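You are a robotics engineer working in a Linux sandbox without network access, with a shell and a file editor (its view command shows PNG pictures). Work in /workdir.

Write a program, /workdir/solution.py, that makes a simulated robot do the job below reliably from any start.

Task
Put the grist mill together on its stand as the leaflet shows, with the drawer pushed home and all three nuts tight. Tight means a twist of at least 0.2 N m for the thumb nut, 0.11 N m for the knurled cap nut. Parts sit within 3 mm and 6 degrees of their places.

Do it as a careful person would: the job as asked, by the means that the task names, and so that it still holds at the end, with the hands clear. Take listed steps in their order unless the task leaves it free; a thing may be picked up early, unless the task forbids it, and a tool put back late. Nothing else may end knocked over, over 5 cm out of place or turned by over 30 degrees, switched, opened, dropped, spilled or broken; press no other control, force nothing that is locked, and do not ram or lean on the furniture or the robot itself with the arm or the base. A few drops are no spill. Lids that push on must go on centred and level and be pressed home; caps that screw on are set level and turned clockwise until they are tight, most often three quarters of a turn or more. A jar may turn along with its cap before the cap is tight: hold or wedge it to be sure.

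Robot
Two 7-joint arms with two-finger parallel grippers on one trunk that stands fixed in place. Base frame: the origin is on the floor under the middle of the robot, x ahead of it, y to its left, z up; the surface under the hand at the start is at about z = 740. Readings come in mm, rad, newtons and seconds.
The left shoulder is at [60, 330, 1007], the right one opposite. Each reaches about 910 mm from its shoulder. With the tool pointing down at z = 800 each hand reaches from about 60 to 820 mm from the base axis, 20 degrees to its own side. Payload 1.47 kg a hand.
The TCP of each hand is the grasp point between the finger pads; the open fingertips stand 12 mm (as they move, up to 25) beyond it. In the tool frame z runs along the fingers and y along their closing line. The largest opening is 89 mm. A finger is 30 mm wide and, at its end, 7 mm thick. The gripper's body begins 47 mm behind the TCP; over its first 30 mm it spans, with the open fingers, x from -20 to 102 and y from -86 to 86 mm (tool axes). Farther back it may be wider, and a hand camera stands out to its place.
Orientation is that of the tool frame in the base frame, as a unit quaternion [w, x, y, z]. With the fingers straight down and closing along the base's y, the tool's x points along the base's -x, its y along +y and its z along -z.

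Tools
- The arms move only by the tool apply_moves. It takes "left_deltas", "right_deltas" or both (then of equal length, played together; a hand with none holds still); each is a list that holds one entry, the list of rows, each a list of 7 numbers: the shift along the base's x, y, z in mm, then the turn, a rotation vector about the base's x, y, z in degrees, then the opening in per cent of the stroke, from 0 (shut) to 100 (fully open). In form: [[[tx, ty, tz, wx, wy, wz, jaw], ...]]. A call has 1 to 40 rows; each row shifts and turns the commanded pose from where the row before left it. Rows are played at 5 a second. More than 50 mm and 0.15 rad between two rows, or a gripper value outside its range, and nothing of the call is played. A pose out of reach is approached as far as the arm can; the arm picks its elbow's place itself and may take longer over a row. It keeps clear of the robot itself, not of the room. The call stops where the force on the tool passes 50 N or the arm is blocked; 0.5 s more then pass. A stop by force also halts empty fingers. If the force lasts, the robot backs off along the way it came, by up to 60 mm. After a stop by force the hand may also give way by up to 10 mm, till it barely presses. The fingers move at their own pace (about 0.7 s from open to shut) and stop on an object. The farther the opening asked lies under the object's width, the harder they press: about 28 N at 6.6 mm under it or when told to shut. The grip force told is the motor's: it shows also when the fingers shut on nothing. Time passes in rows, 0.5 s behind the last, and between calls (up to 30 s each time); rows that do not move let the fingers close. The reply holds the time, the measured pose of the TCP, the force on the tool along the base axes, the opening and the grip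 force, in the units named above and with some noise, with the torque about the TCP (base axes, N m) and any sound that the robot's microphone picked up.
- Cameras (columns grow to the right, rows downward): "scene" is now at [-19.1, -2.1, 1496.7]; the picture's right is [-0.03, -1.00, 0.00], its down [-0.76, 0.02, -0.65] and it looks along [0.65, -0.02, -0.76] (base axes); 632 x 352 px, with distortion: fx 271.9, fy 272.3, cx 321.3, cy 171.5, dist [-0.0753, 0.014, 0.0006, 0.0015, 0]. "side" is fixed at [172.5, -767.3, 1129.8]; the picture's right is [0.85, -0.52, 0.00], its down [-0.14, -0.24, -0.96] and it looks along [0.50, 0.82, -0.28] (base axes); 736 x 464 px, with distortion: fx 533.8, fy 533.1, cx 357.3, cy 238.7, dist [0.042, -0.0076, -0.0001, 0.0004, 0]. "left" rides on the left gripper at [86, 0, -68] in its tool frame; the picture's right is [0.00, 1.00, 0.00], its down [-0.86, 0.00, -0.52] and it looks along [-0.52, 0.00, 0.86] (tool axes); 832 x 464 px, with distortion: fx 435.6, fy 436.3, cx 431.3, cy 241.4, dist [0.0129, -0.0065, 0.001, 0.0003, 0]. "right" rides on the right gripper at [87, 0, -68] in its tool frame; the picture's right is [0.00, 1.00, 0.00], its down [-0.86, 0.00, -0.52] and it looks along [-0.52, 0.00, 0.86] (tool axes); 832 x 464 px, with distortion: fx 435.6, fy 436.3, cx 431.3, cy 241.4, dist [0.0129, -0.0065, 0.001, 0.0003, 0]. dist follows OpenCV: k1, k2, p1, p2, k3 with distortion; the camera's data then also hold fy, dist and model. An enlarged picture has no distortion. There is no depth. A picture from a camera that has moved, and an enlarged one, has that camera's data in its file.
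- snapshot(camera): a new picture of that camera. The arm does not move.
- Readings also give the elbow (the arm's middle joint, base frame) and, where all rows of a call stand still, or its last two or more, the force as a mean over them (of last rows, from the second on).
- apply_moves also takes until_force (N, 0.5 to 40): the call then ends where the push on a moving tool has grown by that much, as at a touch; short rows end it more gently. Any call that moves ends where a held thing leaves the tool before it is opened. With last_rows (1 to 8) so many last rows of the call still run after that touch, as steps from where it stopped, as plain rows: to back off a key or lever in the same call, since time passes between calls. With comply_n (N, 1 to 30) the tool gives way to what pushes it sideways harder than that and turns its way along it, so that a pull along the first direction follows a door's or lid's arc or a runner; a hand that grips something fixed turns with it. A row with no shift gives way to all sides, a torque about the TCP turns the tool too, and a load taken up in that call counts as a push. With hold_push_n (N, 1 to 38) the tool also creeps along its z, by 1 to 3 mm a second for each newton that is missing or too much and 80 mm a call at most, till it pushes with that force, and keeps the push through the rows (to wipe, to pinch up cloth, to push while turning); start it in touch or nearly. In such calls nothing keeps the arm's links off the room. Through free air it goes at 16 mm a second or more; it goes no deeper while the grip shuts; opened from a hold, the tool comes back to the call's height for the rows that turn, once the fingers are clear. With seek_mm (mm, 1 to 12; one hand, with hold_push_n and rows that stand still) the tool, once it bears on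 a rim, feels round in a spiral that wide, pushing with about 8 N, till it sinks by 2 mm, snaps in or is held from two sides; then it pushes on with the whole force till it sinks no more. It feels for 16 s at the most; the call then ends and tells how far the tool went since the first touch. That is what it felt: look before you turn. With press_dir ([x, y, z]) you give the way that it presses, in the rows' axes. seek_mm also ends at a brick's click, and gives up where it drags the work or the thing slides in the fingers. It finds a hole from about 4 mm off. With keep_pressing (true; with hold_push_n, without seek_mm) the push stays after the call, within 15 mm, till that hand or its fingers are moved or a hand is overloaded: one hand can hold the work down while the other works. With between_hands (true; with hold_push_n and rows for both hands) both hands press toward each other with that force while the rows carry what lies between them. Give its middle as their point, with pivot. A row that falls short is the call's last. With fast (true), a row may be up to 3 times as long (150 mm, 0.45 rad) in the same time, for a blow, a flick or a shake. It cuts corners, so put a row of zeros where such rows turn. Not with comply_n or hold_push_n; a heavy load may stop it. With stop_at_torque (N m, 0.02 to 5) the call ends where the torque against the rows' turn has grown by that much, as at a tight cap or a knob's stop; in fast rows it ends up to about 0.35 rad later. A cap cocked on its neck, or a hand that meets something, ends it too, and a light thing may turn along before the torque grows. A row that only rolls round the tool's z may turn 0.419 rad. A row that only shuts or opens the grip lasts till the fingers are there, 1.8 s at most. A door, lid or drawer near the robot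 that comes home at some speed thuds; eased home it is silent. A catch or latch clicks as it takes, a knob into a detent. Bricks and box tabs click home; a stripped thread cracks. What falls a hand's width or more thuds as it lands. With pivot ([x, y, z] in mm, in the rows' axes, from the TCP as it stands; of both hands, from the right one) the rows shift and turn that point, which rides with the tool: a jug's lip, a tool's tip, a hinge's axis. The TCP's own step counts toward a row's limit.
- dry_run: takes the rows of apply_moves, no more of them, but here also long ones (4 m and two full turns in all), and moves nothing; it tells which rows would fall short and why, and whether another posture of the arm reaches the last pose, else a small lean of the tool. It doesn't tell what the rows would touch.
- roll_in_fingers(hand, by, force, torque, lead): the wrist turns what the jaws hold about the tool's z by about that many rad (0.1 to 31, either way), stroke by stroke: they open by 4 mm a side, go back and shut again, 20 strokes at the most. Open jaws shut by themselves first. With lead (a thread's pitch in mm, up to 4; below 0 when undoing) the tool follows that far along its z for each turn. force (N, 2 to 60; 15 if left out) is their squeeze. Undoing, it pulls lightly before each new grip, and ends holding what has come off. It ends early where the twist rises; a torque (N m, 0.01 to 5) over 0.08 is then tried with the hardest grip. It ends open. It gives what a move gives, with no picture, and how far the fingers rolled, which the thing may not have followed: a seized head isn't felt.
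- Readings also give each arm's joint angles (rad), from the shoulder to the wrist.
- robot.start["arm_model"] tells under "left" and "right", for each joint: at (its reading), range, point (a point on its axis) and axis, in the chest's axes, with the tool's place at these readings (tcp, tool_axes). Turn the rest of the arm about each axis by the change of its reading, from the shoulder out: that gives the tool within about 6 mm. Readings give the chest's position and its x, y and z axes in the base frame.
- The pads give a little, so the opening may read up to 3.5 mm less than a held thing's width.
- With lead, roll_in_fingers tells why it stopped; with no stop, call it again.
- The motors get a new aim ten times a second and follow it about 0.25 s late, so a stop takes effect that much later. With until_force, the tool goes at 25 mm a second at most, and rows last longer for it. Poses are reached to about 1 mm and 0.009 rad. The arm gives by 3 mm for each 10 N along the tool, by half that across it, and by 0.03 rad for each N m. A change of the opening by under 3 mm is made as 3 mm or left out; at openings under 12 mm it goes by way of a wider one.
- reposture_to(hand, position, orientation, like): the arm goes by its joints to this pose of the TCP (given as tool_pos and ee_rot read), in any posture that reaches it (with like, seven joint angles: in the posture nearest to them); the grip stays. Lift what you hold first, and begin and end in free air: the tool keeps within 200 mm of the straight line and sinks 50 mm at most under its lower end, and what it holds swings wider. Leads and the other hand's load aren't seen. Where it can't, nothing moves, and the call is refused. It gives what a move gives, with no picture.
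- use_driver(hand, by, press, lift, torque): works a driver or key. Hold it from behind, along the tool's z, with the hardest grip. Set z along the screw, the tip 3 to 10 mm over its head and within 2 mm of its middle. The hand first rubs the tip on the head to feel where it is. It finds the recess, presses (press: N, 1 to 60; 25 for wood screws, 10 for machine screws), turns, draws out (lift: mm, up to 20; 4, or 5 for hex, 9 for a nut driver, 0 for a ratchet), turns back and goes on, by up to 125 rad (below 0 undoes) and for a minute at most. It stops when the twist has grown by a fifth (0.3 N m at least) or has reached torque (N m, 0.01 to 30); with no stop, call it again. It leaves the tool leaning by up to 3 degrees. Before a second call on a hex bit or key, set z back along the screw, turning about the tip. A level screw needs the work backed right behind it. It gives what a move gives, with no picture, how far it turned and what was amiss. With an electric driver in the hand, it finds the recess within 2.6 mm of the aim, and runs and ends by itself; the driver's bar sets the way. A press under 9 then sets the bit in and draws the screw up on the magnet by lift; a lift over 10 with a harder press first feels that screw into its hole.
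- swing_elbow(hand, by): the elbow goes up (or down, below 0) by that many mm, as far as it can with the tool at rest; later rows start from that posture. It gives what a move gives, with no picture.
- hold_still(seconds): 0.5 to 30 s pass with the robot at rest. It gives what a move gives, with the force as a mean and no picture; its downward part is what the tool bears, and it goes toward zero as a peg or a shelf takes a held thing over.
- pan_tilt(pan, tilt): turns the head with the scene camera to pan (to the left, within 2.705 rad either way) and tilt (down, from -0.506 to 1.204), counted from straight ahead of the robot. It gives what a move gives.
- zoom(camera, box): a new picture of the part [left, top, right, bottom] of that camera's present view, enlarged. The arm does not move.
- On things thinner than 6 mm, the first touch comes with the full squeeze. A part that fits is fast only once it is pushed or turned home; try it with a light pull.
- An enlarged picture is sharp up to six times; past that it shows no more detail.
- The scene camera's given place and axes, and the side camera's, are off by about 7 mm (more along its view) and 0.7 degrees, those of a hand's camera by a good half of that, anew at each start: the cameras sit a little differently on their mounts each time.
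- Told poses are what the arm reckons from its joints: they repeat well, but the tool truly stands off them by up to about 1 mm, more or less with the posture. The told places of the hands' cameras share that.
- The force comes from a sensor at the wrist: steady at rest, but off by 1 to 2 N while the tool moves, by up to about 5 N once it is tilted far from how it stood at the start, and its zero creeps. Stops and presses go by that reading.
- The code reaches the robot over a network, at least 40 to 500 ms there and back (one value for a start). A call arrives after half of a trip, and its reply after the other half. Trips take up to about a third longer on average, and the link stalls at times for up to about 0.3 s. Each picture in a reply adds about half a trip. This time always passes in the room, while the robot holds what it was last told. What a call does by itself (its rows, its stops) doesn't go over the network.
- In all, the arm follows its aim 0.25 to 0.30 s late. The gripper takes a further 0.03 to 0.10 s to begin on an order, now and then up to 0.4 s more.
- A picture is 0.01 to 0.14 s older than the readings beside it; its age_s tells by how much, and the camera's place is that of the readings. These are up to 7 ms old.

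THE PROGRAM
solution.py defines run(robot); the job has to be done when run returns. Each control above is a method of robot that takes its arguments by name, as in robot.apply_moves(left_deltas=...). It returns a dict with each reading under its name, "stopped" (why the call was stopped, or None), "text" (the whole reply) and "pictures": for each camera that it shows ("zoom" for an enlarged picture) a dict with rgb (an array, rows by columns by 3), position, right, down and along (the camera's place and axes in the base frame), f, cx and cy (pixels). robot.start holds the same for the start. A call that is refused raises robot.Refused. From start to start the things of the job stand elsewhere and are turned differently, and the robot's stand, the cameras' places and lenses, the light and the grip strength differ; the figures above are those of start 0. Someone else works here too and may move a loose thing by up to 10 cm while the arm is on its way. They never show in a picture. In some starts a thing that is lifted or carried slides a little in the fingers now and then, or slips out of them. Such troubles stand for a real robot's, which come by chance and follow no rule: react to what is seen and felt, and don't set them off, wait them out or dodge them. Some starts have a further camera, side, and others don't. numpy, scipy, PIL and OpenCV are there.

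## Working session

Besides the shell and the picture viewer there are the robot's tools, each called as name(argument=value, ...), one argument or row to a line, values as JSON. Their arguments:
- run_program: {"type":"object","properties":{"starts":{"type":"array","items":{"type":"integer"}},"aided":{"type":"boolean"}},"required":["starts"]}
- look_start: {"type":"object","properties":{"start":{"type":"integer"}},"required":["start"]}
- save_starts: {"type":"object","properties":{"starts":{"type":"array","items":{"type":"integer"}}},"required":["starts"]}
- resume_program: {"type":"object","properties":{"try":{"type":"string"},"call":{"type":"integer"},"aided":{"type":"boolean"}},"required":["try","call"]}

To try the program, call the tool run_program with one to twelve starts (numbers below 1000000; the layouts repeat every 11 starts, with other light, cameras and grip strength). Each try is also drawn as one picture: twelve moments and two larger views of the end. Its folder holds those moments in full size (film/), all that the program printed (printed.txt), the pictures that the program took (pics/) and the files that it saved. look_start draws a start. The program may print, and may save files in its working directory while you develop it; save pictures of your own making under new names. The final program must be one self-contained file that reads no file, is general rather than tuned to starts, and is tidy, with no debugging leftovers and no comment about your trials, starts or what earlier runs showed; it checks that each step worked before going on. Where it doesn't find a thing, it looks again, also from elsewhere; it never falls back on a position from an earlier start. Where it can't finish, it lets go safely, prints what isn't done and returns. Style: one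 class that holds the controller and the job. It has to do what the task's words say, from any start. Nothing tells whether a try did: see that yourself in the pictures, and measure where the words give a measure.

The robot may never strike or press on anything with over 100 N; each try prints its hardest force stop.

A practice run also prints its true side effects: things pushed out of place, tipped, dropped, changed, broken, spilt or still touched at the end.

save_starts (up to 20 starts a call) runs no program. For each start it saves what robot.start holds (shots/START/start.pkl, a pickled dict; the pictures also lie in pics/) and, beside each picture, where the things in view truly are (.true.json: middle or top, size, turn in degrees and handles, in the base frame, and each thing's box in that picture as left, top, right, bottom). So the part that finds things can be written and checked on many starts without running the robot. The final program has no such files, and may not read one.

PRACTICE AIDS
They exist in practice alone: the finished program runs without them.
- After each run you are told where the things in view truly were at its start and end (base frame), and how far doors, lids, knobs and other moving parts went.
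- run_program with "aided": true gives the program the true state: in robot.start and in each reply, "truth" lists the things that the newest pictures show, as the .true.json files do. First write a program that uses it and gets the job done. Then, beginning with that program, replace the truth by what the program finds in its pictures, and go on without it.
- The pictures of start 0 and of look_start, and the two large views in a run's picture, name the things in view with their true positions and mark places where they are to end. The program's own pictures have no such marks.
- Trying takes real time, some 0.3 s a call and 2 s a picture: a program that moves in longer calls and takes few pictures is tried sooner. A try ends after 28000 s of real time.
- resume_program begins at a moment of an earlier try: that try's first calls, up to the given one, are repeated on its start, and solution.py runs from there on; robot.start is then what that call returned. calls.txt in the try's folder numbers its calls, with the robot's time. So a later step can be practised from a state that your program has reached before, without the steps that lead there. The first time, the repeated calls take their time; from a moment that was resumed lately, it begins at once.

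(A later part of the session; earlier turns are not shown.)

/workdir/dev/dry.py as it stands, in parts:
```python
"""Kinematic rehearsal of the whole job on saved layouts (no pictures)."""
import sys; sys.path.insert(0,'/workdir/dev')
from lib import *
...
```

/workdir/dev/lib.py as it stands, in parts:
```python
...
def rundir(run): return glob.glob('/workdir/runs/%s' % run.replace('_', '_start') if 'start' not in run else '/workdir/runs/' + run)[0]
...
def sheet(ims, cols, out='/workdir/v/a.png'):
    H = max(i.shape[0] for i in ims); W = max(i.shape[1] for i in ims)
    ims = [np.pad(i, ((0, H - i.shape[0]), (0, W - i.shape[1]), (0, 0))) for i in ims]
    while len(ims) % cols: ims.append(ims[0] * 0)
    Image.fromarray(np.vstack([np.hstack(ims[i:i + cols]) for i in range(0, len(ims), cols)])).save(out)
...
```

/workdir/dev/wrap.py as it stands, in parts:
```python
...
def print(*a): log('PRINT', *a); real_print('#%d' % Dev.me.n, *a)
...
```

```bash
cd /workdir && cat src/d_vision.py src/e_plan.py
```

```text
# ---------------------------------------------------------------- fitting models to pictures

SEEN = 0.3


def view_of(picture):
    """A picture without distortion, with its camera's pose and lens."""
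    camera = shift(*picture["position"])
    camera[:3, :3] = Rotation.from_matrix(np.stack([picture[k] for k in ("right", "down", "along")], 1)).as_matrix()
    lens = np.array([[picture["f"], 0, picture["cx"]], [0, picture.get("fy", picture["f"]), picture["cy"]], [0, 0, 1]])
    rgb = np.ascontiguousarray(picture["rgb"])
    if "dist" in picture:
        rgb = cv2.undistort(rgb, lens, np.array(picture["dist"], float))
    image = np.log(cv2.GaussianBlur(rgb.astype(np.float32), (0, 0), 0.9) + 25)
    return Record(image=image, lens=lens, camera=camera, screens=[], slopes={})


def project(view, points, camera=None):
    local = carry(inverse(view.camera if camera is None else camera), points) @ view.lens.T
    return local[..., :2] / np.maximum(local[..., 2:], 1.0)


def magnification(view, point):
    """Pixels per mm at a point."""
    return view.lens[0, 0] / max(30.0, (point - view.camera[:3, 3]) @ view.camera[:3, 2])


def sample(image, pixels):
    flat = pixels.reshape(-1, 2).astype(np.float32)
    padded = np.resize(flat, (-(-len(flat) // 1000) * 1000, 2)).reshape(-1, 1000, 2)
    values = cv2.remap(image, padded, None, cv2.INTER_LINEAR, borderMode=cv2.BORDER_REPLICATE)
    return values.reshape(-1, image.shape[2])[:len(flat)].reshape(*pixels.shape[:-1], -1)


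def hidden(solids, points, eye):
    """Which points the solids hide from the eye."""
    rays = eye - points
    length = np.linalg.norm(rays, axis=1, keepdims=True)
    rays, blocked = rays / length, np.zeros(len(points), bool)
    for solid in solids:
        start, heading = (points - solid.pose[:3, 3]) @ solid.pose[:3, :3], rays @ solid.pose[:3, :3] + 1e-9
        crossings = np.stack([(side * solid.half - start) / heading for side in BOTH])
        enter = np.maximum(crossings.min(0).max(1), 0.8)
        leave = np.minimum(crossings.max(0).min(1), length[:, 0] - 30)
        near = np.flatnonzero((leave > enter) & ~blocked)
        steps = enter[near, None] + (leave - enter)[near, None] * np.linspace(0, 1, 24) ** 1.5
        blocked[near] = (distance([solid], points[near, None] + rays[near, None] * steps[..., None]) < -0.25).any(1)
    return blocked


def visible_edges(view, model, pose):
    """Place in the model's frame, pixel, image normal and length in pixels of each edge sample that the view shows."""
    eye = view.camera[:3, 3]
    samples = outline(model, carry(inverse(pose), eye))
    points = carry(pose, samples[:, :3])
    pixels = project(view, points)
    tangents = 10 * (project(view, carry(pose, samples[:, :3] + 0.1 * samples[:, 3:])) - pixels)
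    lengths = np.linalg.norm(tangents, axis=1) + 1e-9
    shown = ((pixels > 6) & (pixels < np.array(view.image.shape[1::-1]) - 7)).all(1)
    shown[shown] = ~hidden(moved(pose, model.solids) + view.screens, points[shown], eye)
    return samples[shown, :3], pixels[shown], (tangents[:, ::-1] * [1, -1] / lengths[:, None])[shown], lengths[shown]


def edge_directions(view, blur=0.7):
    """Each pixel's edge direction as a doubled angle, of length about one on any clear edge."""
    smooth = cv2.GaussianBlur(view.image, (0, 0), blur)
    gx, gy = (cv2.Sobel(smooth, -1, dx, 1 - dx) * (blur + 0.7) / 4 for dx in (1, 0))
    xx, xy, yy = (gx * gx).sum(2), (gx * gy).sum(2), (gy * gy).sum(2)
    return np.stack([xx - yy, 2 * xy], 2) / (xx + yy + 0.15 ** 2)[..., None]


def slopes(view, blur):
    """The edge directions at about that blur, which the view keeps for later."""
    blur = 0.7 * 1.4 ** max(0, round(math.log(blur / 0.7, 1.4)))
    if blur not in view.slopes:
        view.slopes[blur] = edge_directions(view, blur)
    return view.slopes[blur]


def doubled(normals):
    return np.stack([normals[:, 0] ** 2 - normals[:, 1] ** 2, 2 * normals[:, 0] * normals[:, 1]], 1)


def search(views, model, poses, reach, rise=0):
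    """The poses, each slid by up to reach and raised by up to rise (mm) to suit the pictures' edges, the best first."""
    scale = max(magnification(view, poses[0][:3, 3]) for view in views)
    stride = max(1 / scale, reach / 10)
    ticks = np.arange(-math.ceil(reach / stride), math.ceil(reach / stride) + 1) * stride
    slides = np.stack(np.meshgrid(ticks, ticks, np.arange(0, rise + 0.1, 2 * stride)), -1).reshape(-1, 3)
    found = []
    for pose in poses:
        scores, count = np.zeros(len(slides)), 12
        for view in views:
            points, pixels, normals, _ = visible_edges(view, model, pose)
            if len(points) >= 12:
                middle = carry(pose, points.mean(0))
                step = stride * magnification(view, middle)
                moves = np.round((project(view, middle + slides) - project(view, middle)) / step)
                _, first, index = np.unique(moves @ [1e4, 1], return_index=True, return_inverse=True)
                edges = sample(slopes(view, 0.6 * step), pixels + step * moves[first, None])
                scores += np.einsum("gpk,pk->g", edges, doubled(normals))[index]
                count += len(points)
        found.append((scores.max() / count, shift(*slides[scores.argmax()]) @ pose if count > 12 else pose))
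    return [pose for _, pose in sorted(found, key=lambda pair: -pair[0])]


def nearest_edges(view, pixels, normals, reach):
    """Offset and weight of the likeliest edge within reach (pixels) of each sample."""
    offsets = np.arange(-math.ceil(reach) - 1, math.ceil(reach) + 1.1, 0.5)
    along = normals[:, ::-1] * [1, -1]
    centres = pixels[:, None] + offsets[:, None] * normals[:, None]
    change = sum(sample(view.image, centres + (step * along + normals)[:, None])
                 - sample(view.image, centres + (step * along - normals)[:, None]) for step in (-2, 0, 2))
    strength = np.linalg.norm(change, axis=-1) / 3
    before, middle, after = strength[:, :-2], strength[:, 1:-1], strength[:, 2:]
    peaks = np.where((middle >= before) & (middle > after), middle, 0)
    best = (np.sqrt(peaks) * np.exp(-(offsets[1:-1] / reach) ** 2)).argmax(1)
    rows = np.arange(len(pixels))
    a, b, c = before[rows, best], middle[rows, best], after[rows, best]
    found = offsets[1:-1][best] + 0.25 * np.clip((a - c) / np.minimum(a - 2 * b + c, -1e-6), -1, 1)
    return found, np.clip((peaks[rows, best] - 0.03) / 0.09, 0, 1)


def least_squares(residuals, start, weights, scale, prior):
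    """Robust Gauss-Newton; prior holds each unknown's spread about zero."""
    values, prior = np.array(start, float), np.maximum(prior, 1e-4)
    for _ in range(4):
        now = residuals(values)
        jacobian = np.stack([(residuals(values + 0.01 * unit) - now) / 0.01 for unit in np.eye(len(values))], 1)
        trust = weights / (1 + (now / scale) ** 2) ** 2
        normal = jacobian.T @ (jacobian * trust[:, None]) + np.diag(prior ** -2.0)
        values -= np.linalg.solve(normal, jacobian.T @ (trust * now) + values * prior ** -2.0)
    return values


def nudge(values):
    return shift(*values[:3]) @ spin(values[3:])


def match_edges(view, model, pose, reach):
    """The model's visible edge samples with the picture's edges that lie within reach (mm); None if too few show."""
    points, pixels, normals, lengths = visible_edges(view, model, pose)
    if len(points) < 12:
        return None
    scale = magnification(view, carry(pose, points.mean(0)))
    reach = max(2.0 / scale, reach)
    offsets, clarity = nearest_edges(view, pixels, normals, reach * scale)
    return Record(view=view, points=points, pixels=pixels + offsets[:, None] * normals, normals=normals, scale=scale, reach=reach,
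                  lengths=lengths / scale, clarity=clarity, weights=clarity * 20 / len(points) / (0.08 + 0.15 / scale) ** 2)


def misfit(match, pose, camera=None):
    """How far (mm) each matched edge sample lies beside its edge."""
    return ((project(match.view, carry(pose, match.points), camera) - match.pixels) * match.normals).sum(1) / match.scale


def refine(views, model, pose, spread, frame=None, reaches=(1.5, 1.0, 0.6, 0.4)):
    """Lay the model on the pictures' edges, moving it about a frame by about the spread (three mm, three degrees).

    The score is the share of its edges that the pictures bear out; the evidence weighs their length against the rest's.
    """
    frame = pose if frame is None else frame
    inner, values = inverse(frame) @ pose, np.zeros(6)
    for reach in reaches:
        matches = [match for match in (match_edges(view, model, pose, reach) for view in views) if match]
        if not matches:
            return Record(kind=model, pose=pose, score=0.0, evidence=-np.inf)
        values = least_squares(lambda v: np.concatenate([misfit(match, frame @ nudge(v) @ inner) for match in matches]), values,
                               np.concatenate([match.weights for match in matches]), matches[0].reach / 2, spread)
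        pose = frame @ nudge(values) @ inner
    slack = 0.25 if len(views) == 1 else 0.45
    support = np.concatenate([match.clarity * np.exp(-(misfit(match, pose) / (slack + 0.7 / match.scale)) ** 2) for match in matches])
    return Record(kind=model, pose=pose, score=float(support.mean()), matches=matches,
                  evidence=np.concatenate([match.lengths for match in matches]) @ (support - SEEN) / len(matches))


# ---------------------------------------------------------------- the hand's shape and the room it needs

FULL_OPENING = 89.0
CAMERA_IN_TOOL = shift(86.5, 0, -67.5) @ spin([0, -31.15, 0]) @ turn(90)
MARGINS = (0, 2, 4, 7, 11, 16, 24)
MAP_CORNER, MAP_SIZE = np.array([100, -950]), (1100, 1750)
LINK_RADIUS = 55
LOW = 60
HOVER = 60.0
TRUNK = [block(-100, 10, -45, 45, 0, 1600)] + [tube(0, 1080, 65, 0, 60, s * 330) for s in BOTH]
HAND_CENTRES = np.array([(0, 0, -150), (80, 0, -85), (0, 0, -20)])


def fingertip(width):
    """How far the fingertips stand beyond the TCP."""
    return math.sqrt(55 ** 2 - (width / 2 - 8.5) ** 2) - 29.6


def fingers(width, tip):
    half = width / 2
    return [block(-15, 15, s * half, s * (half + thick), tip - back, tip - front)
            for s in BOTH for thick, front, back in ((7, 0, 10), (13, 10, 40))]


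def hand_body(width):
    tip, half = fingertip(width), width / 2
    links = [block(-across, across, s * inner, s * outer, tip - back, tip - front) for s in BOTH
             for across, inner, outer, front, back in ((15, half + 4, half + 24, 37, 72), (8, half + 20, half + 40, 48, 85),
                                                       (8, 45, half + 50, 58, 105))]
    return links + [block(-23, 30, -52, 52, -80, -47), block(-37, 37, -52, 52, -150, -80), tube(-260, -150, 42),
                    block(-56, -32, -17, 17, -120, -83), block(82, 112, -14, 14, -98, -66),
                    block(36, 62, -7, 7, -128, -102), block(62, 90, -7, 7, -112, -86)]


@functools.lru_cache(maxsize=None)
def hand_points(width, shut_to):
    """Points on the hand; the fourth column is 0 for those that may come close to what lies under them."""
    return np.vstack([np.insert(skin(fingers(width, fingertip(shut_to)), 6), 3, 0, 1),
                      np.insert(skin(hand_body(width), 11), 3, 1, 1)])


def opening_for(width):
    return min(FULL_OPENING, round(width + 14))


def grip_pose(grip, lean, share=0.5):
    """The tool in the part's frame, with the grip's point at some share of the pads' lowest stretch."""
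    sin, cos = math.sin(math.radians(abs(lean))), math.cos(math.radians(lean))
    across = share * min(30, grip.depth / max(sin, 1e-9))
    on_pad = shift(math.copysign(1, lean) * (15 - across), 0, fingertip(grip.width) - (grip.depth - across * sin) / cos)
    return grip.frame @ hand_down(0, lean) @ inverse(on_pad)


def depth_at(part, point):
    """How far the fingertips may go below a point of a part that lies."""
    return point[2] - 1.2 - max(TABLE, carry(part.pose, part.kind.hull)[:, 2].min())


def grips_offered(part):
    """The grips on a part. If it lies, those with about a level closing line, tipped to face upward."""
    if standing(part.pose):
        return part.kind.grips
    frames = [(grip, part.pose @ one @ grip.frame) for grip in part.kind.grips for one in symmetries(part.kind)]
    frames.sort(key=lambda pair: abs(pair[1][2, 1]))
    offered = {}
    for grip, frame in frames:
        slope, tipped = abs(frame[2, 1]), pitch_of(frame)
        depth = min(8, depth_at(part, frame[:3, 3]) - slope * (grip.width / 2 + 14))
        if depth > 1.5 and slope <= abs(frames[0][1][2, 1]) + 0.3:
            offered.setdefault((grip, round(tipped / 30) % 12),
                               Record(**{**vars(grip), "frame": grip.frame @ spin([0, tipped, 0]), "depth": depth}))
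    return list(offered.values())


def grips_askew(part):
    """Grips from above in all directions, through the points of a part's own grips."""
    bearing, offered = math.degrees(math.atan2(part.pose[1, 2], part.pose[0, 2])), []
    for grip, yaw in itertools.product({grip.frame[:3, 3].tobytes(): grip for grip in part.kind.grips}.values(), range(16)):
        frame = upright(*(part.pose @ grip.frame)[:3, 3], bearing + 22.5 * yaw)
        along, across, _ = carry(inverse(frame) @ part.pose, part.kind.hull).T
        low, high = np.percentile(across[np.abs(along) < 22], (0, 100))
        width = 4 * math.ceil((high - low) / 4)
        depth = min(8, depth_at(part, frame[:3, 3]) - max(0, fingertip(grip.width) - fingertip(min(width, FULL_OPENING))))
        if depth > 1.5 and width < FULL_OPENING - 4:
            offered.append(Record(width=width, frame=inverse(part.pose) @ frame @ shift(y=(low + high) / 2), depth=depth,
                                  fits=False, flat=False))
    return offered


def can_pinch(kind, grip, hold, entry):
    """Whether the open hand gets to a hold from so far back along its fingers, and shuts there, without meeting the part."""
    wide, shut = (hand_points(width, grip.width)[:, :3] for width in (opening_for(grip.width), grip.width + 2))
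    return distance(kind.solids, carry(hold, np.vstack([wide, wide - [0, 0, entry], shut]))).min() > 0.3


def clamped(in_hand, grip):
    """A held part's pose in the tool; flat faces lie midway between the jaws and parallel to them."""
    if not grip.flat:
        return in_hand
    frame = in_hand @ grip.frame
    (x, y, z), normal = frame[:3, 3], frame[:3, 1] * np.sign(frame[1, 1])
    return shift(x, 0, z) @ spin_onto(normal, [0, 1, 0]) @ shift(-x, -y, -z) @ in_hand


def placings(kind, hold, points, spots):
    """Poses in which a part in some hold can be let go at the spots, with costs: nearly upright, or else as it can rest."""
    middle, releases = shift(*extent(kind, np.eye(4))[0] * [1, 1, 0]), []
    level = turn(math.degrees(math.atan2(hold[1, 1], hold[0, 1])))[:3, 0]
    bases = [np.eye(4)] + [spin_onto(hold[:3, 1], level)] * int(abs(hold[2, 1]) > 0.15)
    for base, tip in itertools.product(bases, {s * tip for tip in (0, 20, 35, 50, 65, 80, 90, 120, 150, 180) for s in BOTH}):
        pose = lying(kind, middle @ spin(tip * level) @ base @ inverse(middle), 0)
        drop = max(0, 0.4 - (carry(pose @ hold, points[:, :3])[:, 2] - 4 * points[:, 3]).min())
        tumble = min(abs(tilt_of(pose) - tilt_of(rest)) for rest in [np.eye(4), *kind.rests]) if tilt_of(pose) > 62 else 0
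        if drop < 8:
            releases.append((tilt_of(pose) / 2 + tumble + drop + 1 + (pose @ hold)[2, 2], shift(z=drop) @ pose))
    releases.sort(key=lambda release: release[0])
    turns = [one for one in symmetries(kind) if one[2, 2] > 0][::2 if kind.period == 0 else 1]
    return [(cost + spot.cost, spot.pose @ one @ pose) for cost, pose in releases[:3] for spot in spots for one in turns]


def viewpoint(point, yaw, lean, reach):
    """The tool pose from which its camera looks at a point from that far away."""
    pose = hand_down(yaw, lean)
    return shift(*(point - carry(pose @ CAMERA_IN_TOOL, [0, 0, reach]))) @ pose


def terrain(solids, wall):
    """Maps of the solids' height over the table, widened by each margin and by a link's radius; the tall solids; the wall's y."""
    heights = np.zeros(MAP_SIZE, np.uint8)
    skins = [(skin([solid], 5 if solid.radii is not None else 1e3), solid) for solid in solids]
    for points, solid in sorted(skins, key=lambda pair: pair[0][:, 2].max()):
        top = int(np.clip(points[:, 2].max() - TABLE + 0.3, 0, 255))
        corners = np.round((points[:, :2] - MAP_CORNER)[:, ::-1]).astype(np.int32)
        if solid.radii is not None and solid.radii[1].min() > 20 and solid.pose[2, 2] > 0.99:
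            outer, inner = solid.radii[0].max(), solid.radii[1].min()
            centre = np.round((solid.pose[:2, 3] - MAP_CORNER)[::-1]).astype(int)
            cv2.circle(heights, tuple(map(int, centre)), round((outer + inner) / 2), top, round(outer - inner))
        else:
            cv2.fillConvexPoly(heights, cv2.convexHull(corners), top)
    maps = [heights]
    for growth in np.diff(MARGINS):
        maps.append(cv2.dilate(maps[-1], cv2.getStructuringElement(cv2.MORPH_ELLIPSE, (2 * growth + 1,) * 2)))
    low = cv2.dilate(np.minimum(heights, LOW), np.ones((2 * LINK_RADIUS + 1,) * 2, np.uint8))
    return Record(maps=maps, low=low, tall=[solid for points, solid in skins if points[:, 2].max() > TABLE + LOW], wall=wall)


def map_cells(points):
    x, y = (np.clip(points[..., k] - MAP_CORNER[k] + 0.5, 0, MAP_SIZE[k] - 1).astype(int) for k in (0, 1))
    return x * MAP_SIZE[1] + y


def hand_clearance(room, tools, points):
    """For each tool pose, the widest margin that its points keep from the terrain and the wall; -1 if they touch."""
    world = points[:, :3] @ tools[:, :3, :3].transpose(0, 2, 1) + tools[:, None, :3, 3]
    cells, height, beside = map_cells(world), world[..., 2] - TABLE, room.wall - 8 - world[..., 1].max(1)
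    clearance = np.full(len(tools), -1)
    for margin, heights in zip(MARGINS, room.maps):
        clearance[(height - margin * points[:, 3] > heights.ravel()[cells]).all(1) & (beside > margin)] = margin
    return clearance


def lift_for(room, part):
    """How far a part has to rise to be clear of what stands within its outline."""
    points = carry(part.pose, part.kind.hull)
    within = points.mean(0) + np.linspace(0, 1, 5)[:, None, None] * (points - points.mean(0))
    return max(HOVER, TABLE + room.maps[1].ravel()[map_cells(within)].max() + 15 - points[:, 2].min())


def arm_solids(arm, joints):
    tools, points, _ = forward(arm, joints)
    shoulder, elbow, wrist = points[0, [1, 3, 5]]
    return rod(shoulder, elbow, 60) + rod(elbow, wrist, 55) + moved(tools[0], [block(-70, 125, -100, 100, -310, 30)])


def arm_clearance(room, arm, joints):
    """For each row of joint angles, how far the links stay from the terrain and the wall, and they and the hand from the robot."""
    tools, points, axes = forward(arm, joints)
    elbow, wrist = points[:, 3], points[:, 5]
    links = [(elbow, 72 * axes[:, 3]), (wrist, 42 * axes[:, 5])]
    links += [(elbow + share * (wrist - elbow), 30 * axes[:, 3]) for share in (0.3, 0.55, 0.8)]
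    centres = np.stack([point + side * across for side in (-1, 0, 1) for point, across in links], 1)
    hand = HAND_CENTRES @ tools[:, :3, :3].transpose(0, 2, 1) + tools[:, None, :3, 3]
    gaps = np.hstack([distance(room.tall, centres), distance(arm.keep_out, np.hstack([centres, hand])),
                      centres[..., 2] - TABLE - room.low.ravel()[map_cells(centres)], room.wall - centres[..., 1]])
    return gaps.min(1) - LINK_RADIUS


def short_legs(arm, start, goal):
    """Postures on the joints' even way to a goal, so close together that the tool stays near the straight line between them."""
    path = forward(arm, np.linspace(start, goal, 11))[0][:, :3, 3]
    strayed, dipped = np.linalg.norm(path - np.linspace(path[0], path[-1], 11), axis=1).max(), path[[0, -1], 2].min() - path[:, 2].min()
    if strayed < 120 and dipped < 25:
        return [goal]
    return short_legs(arm, start, (start + goal) / 2) + short_legs(arm, (start + goal) / 2, goal)


def posture_cost(joints):
    """How near the arm is to being stretched out, folded up, or at the end of its wrist roll."""
    elbow, roll = joints[:, 3], np.abs(joints[:, 6])
    return 10 * np.abs(elbow - np.clip(elbow, 0.8, 2.55)) + 4 * np.maximum(roll - 2.6, 0) + np.where(roll > 2.96, np.inf, 0)


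def clearance_cost(clearance):
    return np.where(clearance < 2, np.inf, np.interp(clearance, (2, 4, 7, 11, 16), (9, 4, 1.5, 0.4, 0)))


def stances(room, arm, tools, points, lift):
    """What it costs to take each of some tool poses, by room and reach, and the posture that far above it."""
    flat = tools.reshape(-1, 4, 4)
    least = clearance_cost(hand_clearance(room, flat, points))
    costs, joints = np.full(len(flat), np.inf), np.zeros((len(flat), 7))
    for swivel in (0, 0.5, -0.5, 1.0, -1.0):
        trial = np.flatnonzero(least + abs(swivel) + 0.5 < costs)
        if not len(trial):
            break
        high, reached = postures(arm, shift(z=lift) @ flat[trial], swivel)
        low, also = solve(arm, flat[trial], high, 12)
        trial, high, low = (values[reached & also] for values in (trial, high, low))
        if len(trial):
            gap = arm_clearance(room, arm, np.vstack([high, low])).reshape(2, -1).min(0)
            total = least[trial] + np.maximum(posture_cost(high), posture_cost(low)) + abs(swivel) + clearance_cost((gap - 8) / 2)
            better = total < costs[trial]
            costs[trial[better]], joints[trial[better]] = total[better], high[better]
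    return costs.reshape(tools.shape[:-2]), joints.reshape(*tools.shape[:-2], 7)
```

```bash
cd /workdir && export OMP_NUM_THREADS=1 OPENBLAS_NUM_THREADS=1 && python3 - <<'E'
import sys; sys.path.insert(0,'dev')
from lib import *
d='runs/037_start99/pics/'
fs=sorted(glob.glob(d+'*.png'),key=lambda f:int(os.path.basename(f).split('_')[0]))
fs=[f for f in fs if 499<=int(os.path.basename(f).split('_')[0])<=580]
print([os.path.basename(f) for f in fs])
ims=[]
for n in ('504','548','551','554','557','560','563','566','569'):
    f=[f for f in fs if os.path.basename(f).startswith(n)]
    if not f: continue
    im=np.array(Image.open(f[0]).convert('RGB')).astype(float); im=(255*np.clip(im/np.percentile(im,99),0,1)**.7).astype(np.uint8)
    im=cv2.resize(im,(520,290),interpolation=cv2.INTER_AREA); cv2.putText(im,n,(4,14),0,.5,(255,255,0),1); ims.append(im)
sheet(ims,3)
E
cat runs/037_start99/pics/548_zoom.json
```

```text
['501_right.png', '507_right.png', '518_zoom.png', '522_zoom.png', '527_right.png', '533_right.png', '544_zoom.png', '548_zoom.png', '553_right.png', '559_right.png', '571_left.png', '574_left.png', '577_left.png', '580_left.png']
{"position": [662.6, -214.0, 908.4], "right": [0.9955, 0.0955, -0.0057], "down": [0.0847, -0.8516, 0.5173], "along": [0.0444, -0.5154, -0.8559], "f": 435.4, "cx": 430.1, "cy": 239.5, "age_s": 0.028}
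```

View /workdir/v/a.png

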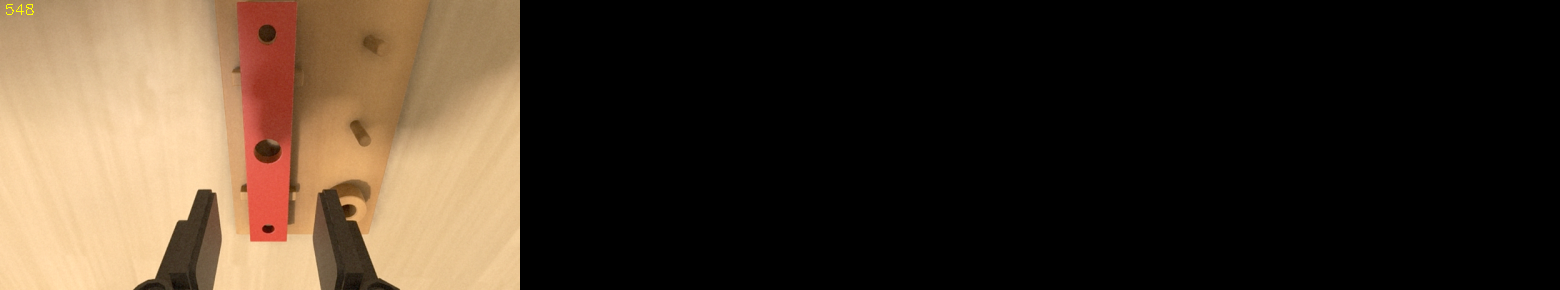

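```bash
cd /workdir && export OMP_NUM_THREADS=1 OPENBLAS_NUM_THREADS=1 && cat > dev/pics.py <<'E'
"""pics.py run from to [cols width]: contact sheet of a run's pictures"""
import sys; sys.path.insert(0,'/workdir/dev')
from lib import *
d=rundir(sys.argv[1])+'/pics/'; a,b=int(sys.argv[2]),int(sys.argv[3]); cols=int(sys.argv[4]) if len(sys.argv)>4 else 4; W=int(sys.argv[5]) if len(sys.argv)>5 else 400
num=lambda f:int(os.path.basename(f).split('_')[0])
ims=[]
for f in sorted(glob.glob(d+'*.png'),key=num):
    if a<=num(f)<=b:
        im=np.array(Image.open(f).convert('RGB')).astype(float); im=(255*np.clip(im/np.percentile(im,99),0,1)**.7).astype(np.uint8)
        im=cv2.resize(im,(W,W*464//832),interpolation=cv2.INTER_AREA); cv2.putText(im,os.path.basename(f)[:-4],(4,14),0,.5,(255,0,0),1); ims.append(im)
sheet(ims,cols)
E
python3 dev/pics.py 037_99 553 640 4 400; sed -n 535,640p runs/037_start99/calls.txt | awk '{printf "%s:%s:%s ", $1,$2,substr($4,1,5)}'
```

```text
535:846.7:hold_ 536:846.8:snaps 537:848.7:repos 538:849.8:hold_ 539:849.9:snaps 540:851.5:repos 541:852.5:hold_ 542:852.6:snaps 543:854.0:repos 544:855.1:hold_ 545:855.2:snaps 546:860.4:repos 547:861.5:hold_ 548:861.5:zoom 549:864.8:repos 550:865.9:hold_ 551:866.0:zoom 552:868.0:repos 553:869.1:hold_ 554:869.2:zoom 555:881.2:repos 556:882.3:hold_ 557:882.3:zoom 558:884.8:repos 559:885.9:hold_ 560:886.0:zoom 561:888.0:repos 562:889.1:hold_ 563:889.1:zoom 564:902.7:repos 565:904.5:repos 566:906.7:repos 567:908.9:repos 568:910.0:hold_ 569:910.1:zoom 570:912.6:repos 571:913.7:hold_ 572:913.8:zoom 573:915.9:repos 574:917.0:hold_ 575:917.0:zoom 576:931.1:repos 577:932.3:hold_ 578:932.4:zoom 579:934.6:repos 580:935.7:hold_ 581:935.8:zoom 582:937.9:repos 583:938.9:hold_ 584:939.0:zoom 585:952.2:repos 586:954.4:repos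 587:956.5:repos 588:957.5:hold_ 589:957.6:zoom 590:961.0:repos 591:962.1:hold_ 592:962.2:zoom 593:964.4:repos 594:965.5:hold_ 595:965.6:zoom 596:978.1:repos 597:979.8:repos 598:982.2:repos 599:983.3:hold_ 600:983.4:zoom 601:985.5:repos 602:986.6:hold_ 603:986.7:zoom 604:995.7:repos 605:997.5:repos 606:999.4:repos 607:1000.4:hold_ 608:1000.5:zoom 609:1002.6:repos 610:1004.5:repos 611:1005.7:hold_ 612:1005.8:zoom 613:1007.8:repos 614:1008.9:hold_ 615:1009.0:zoom 616:1022.4:repos 617:1023.4:hold_ 618:1023.5:zoom 619:1026.1:repos 620:1027.2:hold_ 621:1027.3:zoom 622:1029.2:repos 623:1030.3:hold_ 624:1030.4:zoom 625:1041.3:apply 626:1044.2:repos 627:1046.6:repos 628:1047.7:hold_ 629:1047.8:snaps 630:1050.0:repos 631:1051.1:hold_ 632:1051.2:snaps 633:1053.7:repos 634:1054.8:hold_ 635:1054.9:snaps 636:1056.5:repos 637:1057.6:hold_ 638:1057.7:snaps 639:1059.0:repos 640:1060.1:hold_ 
```

View /workdir/v/a.png

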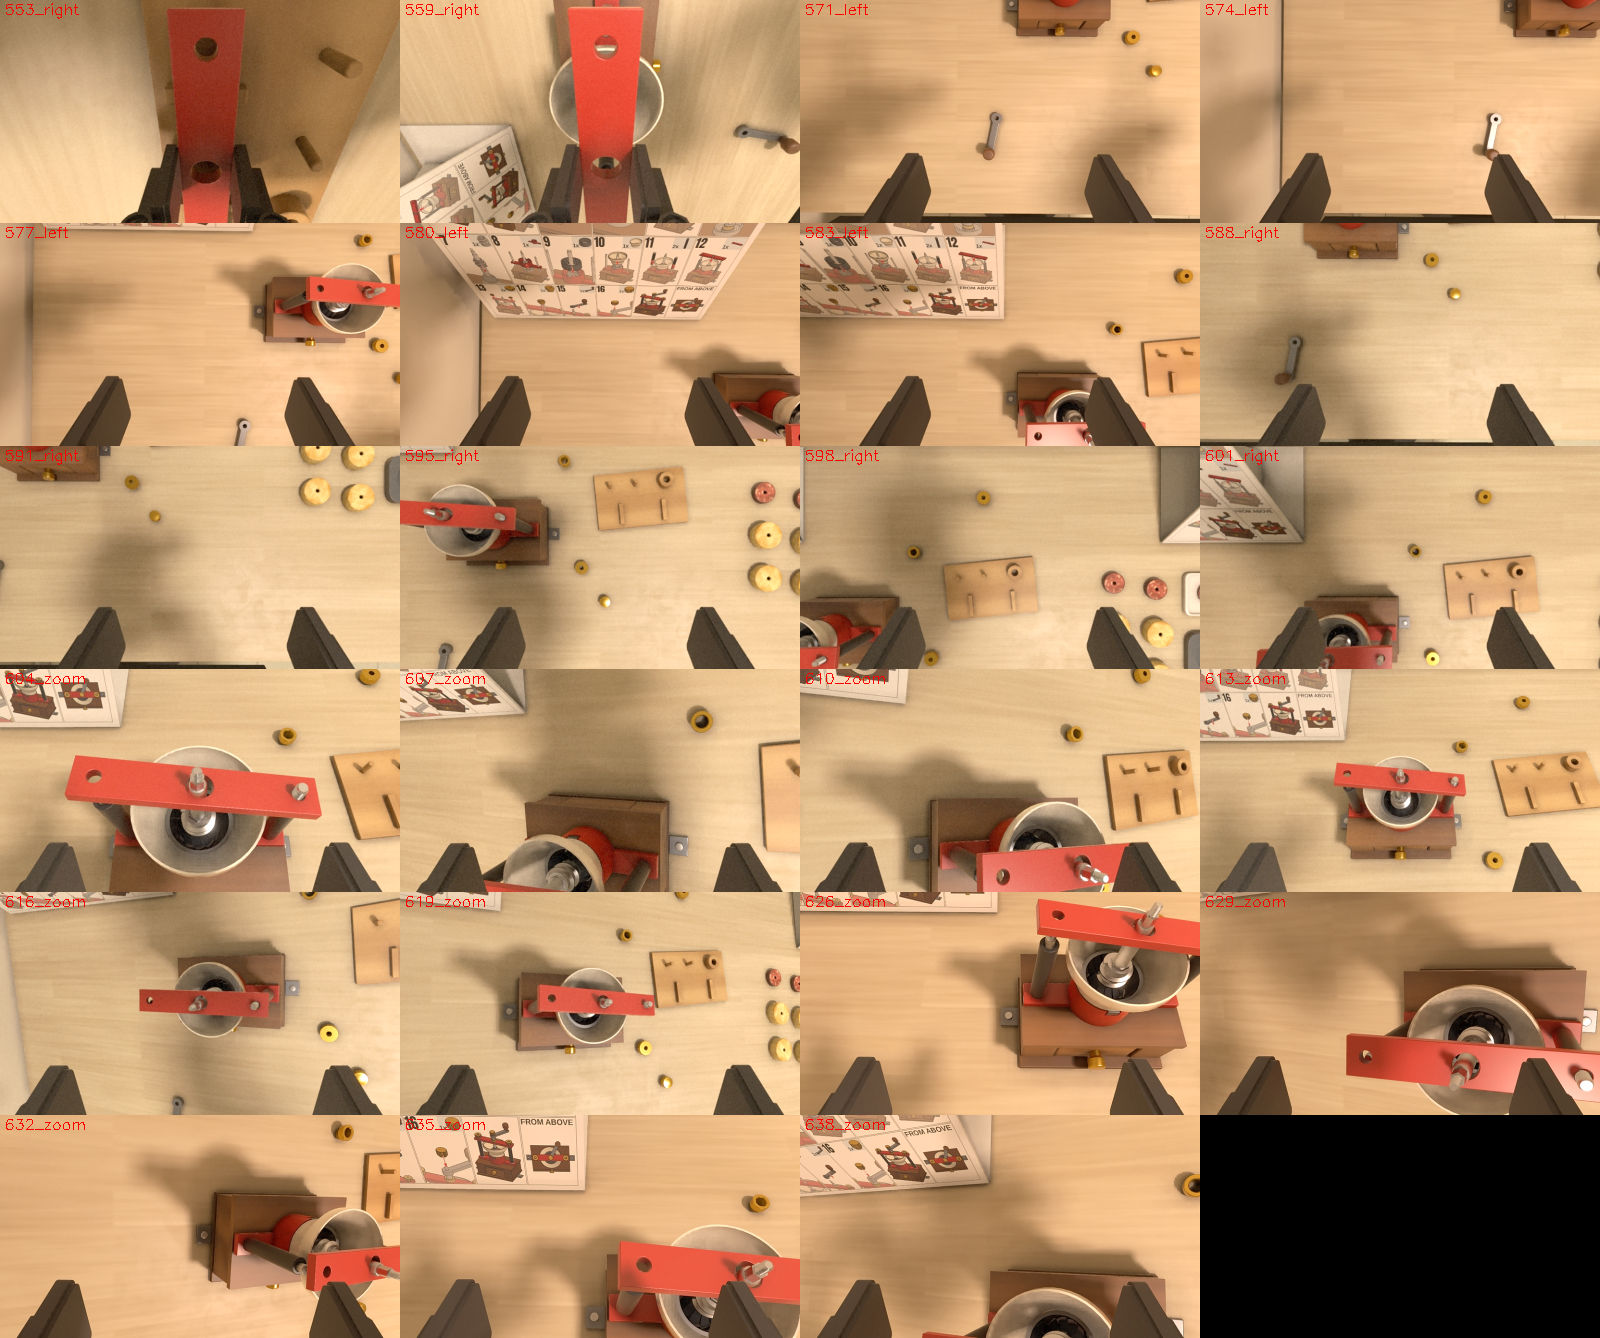

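```bash
cd /workdir && export OMP_NUM_THREADS=1 OPENBLAS_NUM_THREADS=1 && python3 - <<'E'
import re
L=[l.split() for l in open('runs/037_start97/calls.txt')]
print(' '.join('%s:%s'%(l[0],l[3][:3]) for l in L[80:420] if l[3] in('apply_moves',)))
E
ls runs/037_start97/pics/*.png | xargs -n1 basename | sort -n | sed -n 28,150p | tr '\n' ' '
```

```text
85:app 89:app 90:app 91:app 94:app 98:app 99:app 100:app 101:app 102:app 103:app 104:app 105:app 108:app 112:app 113:app 114:app 117:app 119:app 120:app 121:app 122:app 138:app 160:app 164:app 165:app 166:app 167:app 168:app 169:app 185:app 216:app 220:app 221:app 222:app 238:app 316:app 334:app 365:app 369:app 370:app 371:app 387:app 418:app
102_right.png 107_zoom.png 113_right.png 116_right.png 134_zoom.png 140_left.png 150_left.png 154_left.png 157_left.png 160_left.png 164_left.png 169_right.png 173_right.png 176_right.png 179_right.png 182_right.png 188_zoom.png 193_zoom.png 203_left.png 206_left.png 209_left.png 212_left.png 216_left.png 221_right.png 224_right.png 228_right.png 231_right.png 234_right.png 240_zoom.png 244_zoom.png 247_zoom.png 250_zoom.png 255_zoom.png 261_left.png 264_left.png 267_left.png 271_left.png 274_left.png 279_right.png 282_right.png 285_right.png 288_right.png 292_right.png 297_zoom.png 301_zoom.png 304_zoom.png 307_zoom.png 311_zoom.png 314_zoom.png 318_zoom.png 321_zoom.png 325_zoom.png 328_zoom.png 334_zoom.png 337_zoom.png 340_zoom.png 344_zoom.png 347_zoom.png 350_zoom.png 354_zoom.png 357_zoom.png 360_zoom.png 367_left.png 370_left.png 373_left.png 376_left.png 379_left.png 384_right.png 387_right.png 390_right.png 393_right.png 396_right.png 402_zoom.png 405_zoom.png 408_zoom.png 411_zoom.png 416_zoom.png 422_left.png 425_left.png 428_left.png 431_left.png 434_left.png 439_right.png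 442_right.png 445_right.png 448_right.png 451_right.png 457_zoom.png 460_zoom.png 463_zoom.png 466_zoom.png 471_zoom.png 477_left.png 480_left.png 483_left.png 486_left.png 489_left.png 494_right.png 497_right.png 500_right.png 503_right.png 506_right.png 512_zoom.png 515_zoom.png 518_zoom.png 521_zoom.png 526_zoom.png 532_left.png 535_left.png 538_left.png 541_left.png 544_left.png 549_right.png 552_right.png 555_right.png 558_right.png 561_right.png 566_zoom.png 570_zoom.png 573_zoom.png 576_zoom.png 580_zoom.png 586_left.png 
```

```bash
cd /workdir && cat src/b_solids.py | head -170; grep -n "def standing" -A4 src/*.py; sed -n 255,280p src/h_job.py
```

```text
# ---------------------------------------------------------------- solids and outlines

BOTH = (1, -1)


def block(x0, x1, y0, y1, z0, z1):
    return Record(pose=shift((x0 + x1) / 2, (y0 + y1) / 2, (z0 + z1) / 2), radii=None,
                  half=np.abs([x1 - x0, y1 - y0, z1 - z0]) / 2)


def tube(z0, z1, outer, inner=0.0, x=0.0, y=0.0):
    """An upright tube; outer and inner are radii, or pairs of radii (foot, top)."""
    radii = np.array([np.broadcast_to(outer, 2), np.broadcast_to(inner, 2)], float)
    return Record(pose=shift(x, y, (z0 + z1) / 2), radii=radii,
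                  half=np.array([radii.max(), radii.max(), (z1 - z0) / 2]))


def moved(pose, solids):
    return [Record(pose=pose @ s.pose, radii=s.radii, half=s.half) for s in solids]


def rod(a, b, radius):
    return moved(shift(*a) @ spin_onto([0, 0, 1], b - a), [tube(-radius, np.linalg.norm(b - a) + radius, radius)])


def solids_of(parts):
    return [solid for part in parts for solid in moved(part.pose, part.kind.solids)]


@functools.lru_cache(maxsize=None)
def symmetries(kind):
    """The turns that leave a part as it is."""
    flips = [np.eye(4)] + kind.reversible * [shift(z=kind.hull[:, 2].max()) @ spin([180, 0, 0])]
    return np.array([turn(angle) @ flip for flip in flips for angle in range(0, 360, kind.period or 15)])


def distance(solids, points):
    """Signed distance from each point to the nearest solid."""
    nearest = np.full(points.shape[:-1], 1e3)
    for solid in solids:
        x, y, z = np.moveaxis((points - solid.pose[:3, 3]) @ solid.pose[:3, :3], -1, 0)
        if solid.radii is None:
            excess = [np.abs(x) - solid.half[0], np.abs(y) - solid.half[1]]
        else:
            radius, share = np.hypot(x, y), np.clip(z / solid.half[2] / 2 + 0.5, 0, 1)
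            outer, inner = (low + (high - low) * share for low, high in solid.radii)
            excess = [np.maximum(radius - outer, np.where(inner > 0, inner - radius, -1e3))]
        excess = np.array(excess + [np.abs(z) - solid.half[2]])
        nearest = np.minimum(nearest, np.sqrt((np.maximum(excess, 0) ** 2).sum(0)) + np.minimum(excess.max(0), 0))
    return nearest


def skin(solids, spacing):
    """Points all over the solids' surfaces."""
    points = []
    for solid in solids:
        ticks = [np.linspace(-half, half, math.ceil(2 * half / spacing) + 1) for half in solid.half]
        if solid.radii is None:
            grid = np.stack(np.meshgrid(*ticks), -1).reshape(-1, 3)
            local = grid[(np.abs(grid) > solid.half - 1e-6).any(1)]
        else:
            local = np.vstack([circle(radius, z, count=max(12, 3 * len(ticks[0])))[:, :3]
                               for radius, z in zip(np.linspace(*solid.radii[0], len(ticks[2])), ticks[2])])
        points.append(carry(solid.pose, local))
    return np.vstack(points)


def extent(kind, pose):
    """The middle of a model and its radius about that."""
    points = carry(pose, kind.hull)
    middle = (points.max(0) + points.min(0)) / 2
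    return middle, np.linalg.norm(points - middle, axis=1).max()


def circle(radius, z, x=0.0, y=0.0, count=36, arc=(0, 360)):
    """Edge samples, each a point and the stretch of edge that it stands for."""
    span = math.radians(arc[1] - arc[0]) / count
    angle = math.radians(arc[0]) + (np.arange(count) + 0.5) * span
    cos, sin, zero = radius * np.cos(angle), radius * np.sin(angle), 0 * angle
    return np.stack([x + cos, y + sin, z + zero, -sin * span, cos * span, zero], 1)


def lines(corners, count=12, closed=False):
    corners = np.array(corners, float)
    ends = np.roll(corners, -1, 0) if closed else corners[1:]
    share = np.linspace(0.1, 0.9, count)[:, None]
    return np.vstack([np.hstack([a + share * (b - a), np.tile((b - a) / count, (count, 1))]) for a, b in zip(corners, ends)])


def placed(pose, samples):
    return np.hstack([carry(pose, samples[:, :3]), samples[:, 3:] @ pose[:3, :3].T])


def oblong(x0, x1, y0, y1, z, count=16):
    return lines([(x0, y0, z), (x1, y0, z), (x1, y1, z), (x0, y1, z)], count, True)


def hexagon(flats, z, phase=0.0):
    angle = np.radians(phase + 60 * np.arange(6))
    radius = flats / math.sqrt(3)
    return np.stack([radius * np.cos(angle), radius * np.sin(angle), z + 0 * angle], 1)


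def hex_prism(flats, z0, z1):
    return np.vstack([lines(ends, 10) for ends in zip(hexagon(flats, z0), hexagon(flats, z1))]
                     + [lines(hexagon(flats, z1), 3, True)])


def shape(solids, edges, rods=(), reversible=False, **traits):
    """A model: solids to hide and to touch, edge samples, and rods (radii, z0, z1, x, y) that show silhouettes."""
    return Record(solids=list(solids), edges=np.vstack(edges), rods=[(*rod, 0, 0)[:5] for rod in rods],
                  hull=skin(solids, 4), reversible=reversible, **traits)


def outline(model, eye):
    """The model's edge samples and the silhouettes of its rods, for an eye given in the model's frame."""
    samples = [model.edges]
    for radii, z0, z1, x, y in model.rods:
        foot, top = np.broadcast_to(radii, 2)
        cos = (foot + (top - foot) * (eye[2] - z0) / (z1 - z0)) / (math.hypot(eye[0] - x, eye[1] - y) + 1e-6)
        for side in BOTH if abs(cos) < 1 else ():
            angle = math.atan2(eye[1] - y, eye[0] - x) + side * math.acos(cos)
            ends = [(x + radius * math.cos(angle), y + radius * math.sin(angle), z) for radius, z in ((foot, z0), (top, z1))]
            samples.append(lines(ends, int(5 + (z1 - z0) / 5)))
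    return np.vstack(samples)


def lying(kind, pose, floor):
    """The pose, raised or lowered till the model's lowest point is at the floor."""
    return shift(z=floor - carry(pose, kind.hull)[:, 2].min()) @ pose
src/a_geo.py:86:def standing(pose):
src/a_geo.py-87-    return tilt_of(pose) < 1
src/a_geo.py-88-
src/a_geo.py-89-
src/a_geo.py-90-def wrap(angle, period=360.0):
        built, waiting = list(self.fitted.values()), list(self.loose)
        for step in self.pending():
            part = self.ready.get(step)
            if part not in waiting:
                around = built + [part for part in waiting if not self.in_lane(part)]
                plan = self.plan_step(step, waiting, around)
                part, around = plan.part, [other for other in around if other is not plan.part]
                cost = np.inf if part and self.in_lane(part) else plan.cost
                if cost < EASY:
                    self.ready[step] = part
                elif part and self.move_aside(part, itertools.islice(
                        (spot for spot in self.free_spots(part) if self.plan_step(step, [spot], around).cost < cost - 4), 6)):
                    return True
                elif part and np.isinf(cost) and step is self.pending()[0]:
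                    neighbours = [other for other in self.loose if other is not part and depth_into(other, part) > -50]
                    if any(self.move_aside(other, self.free_spots(other)) for other in neighbours):
                        return True
            waiting = [other for other in waiting if other is not part]
            built.append(Record(kind=step.kind, pose=self.stand @ step.seat))
        return False

    def fetch_for(self, step):
        for _ in range(10):
            if not self.make_way():
                break
        if not any(part.kind is step.kind for part in self.loose):
```

```bash
cd /workdir && export OMP_NUM_THREADS=1 OPENBLAS_NUM_THREADS=1 && cat > dev/pics.py <<'E'
"""pics.py run list-or-range [cols width]: contact sheet of a run's pictures"""
import sys; sys.path.insert(0,'/workdir/dev')
from lib import *
d=rundir(sys.argv[1])+'/pics/'
want=set()
for t in sys.argv[2].split(','):
    a,_,b=t.partition('-'); want|=set(range(int(a),int(b or a)+1))
cols=int(sys.argv[3]) if len(sys.argv)>3 else 4; W=int(sys.argv[4]) if len(sys.argv)>4 else 400
num=lambda f:int(os.path.basename(f).split('_')[0])
ims=[]
for f in sorted(glob.glob(d+'*.png'),key=num):
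    if num(f) in want:
        im=np.array(Image.open(f).convert('RGB')).astype(float); im=(255*np.clip(im/np.percentile(im,99),0,1)**.7).astype(np.uint8)
        im=cv2.resize(im,(W,W*464//832),interpolation=cv2.INTER_AREA); cv2.putText(im,os.path.basename(f)[:-4],(4,14),0,.5,(255,0,0),1); ims.append(im)
sheet(ims,cols)
E
python3 dev/pics.py 037_97 134,140,154,188,193,206,240-255,402-416,580 4 400
```

```text
(no output)
```

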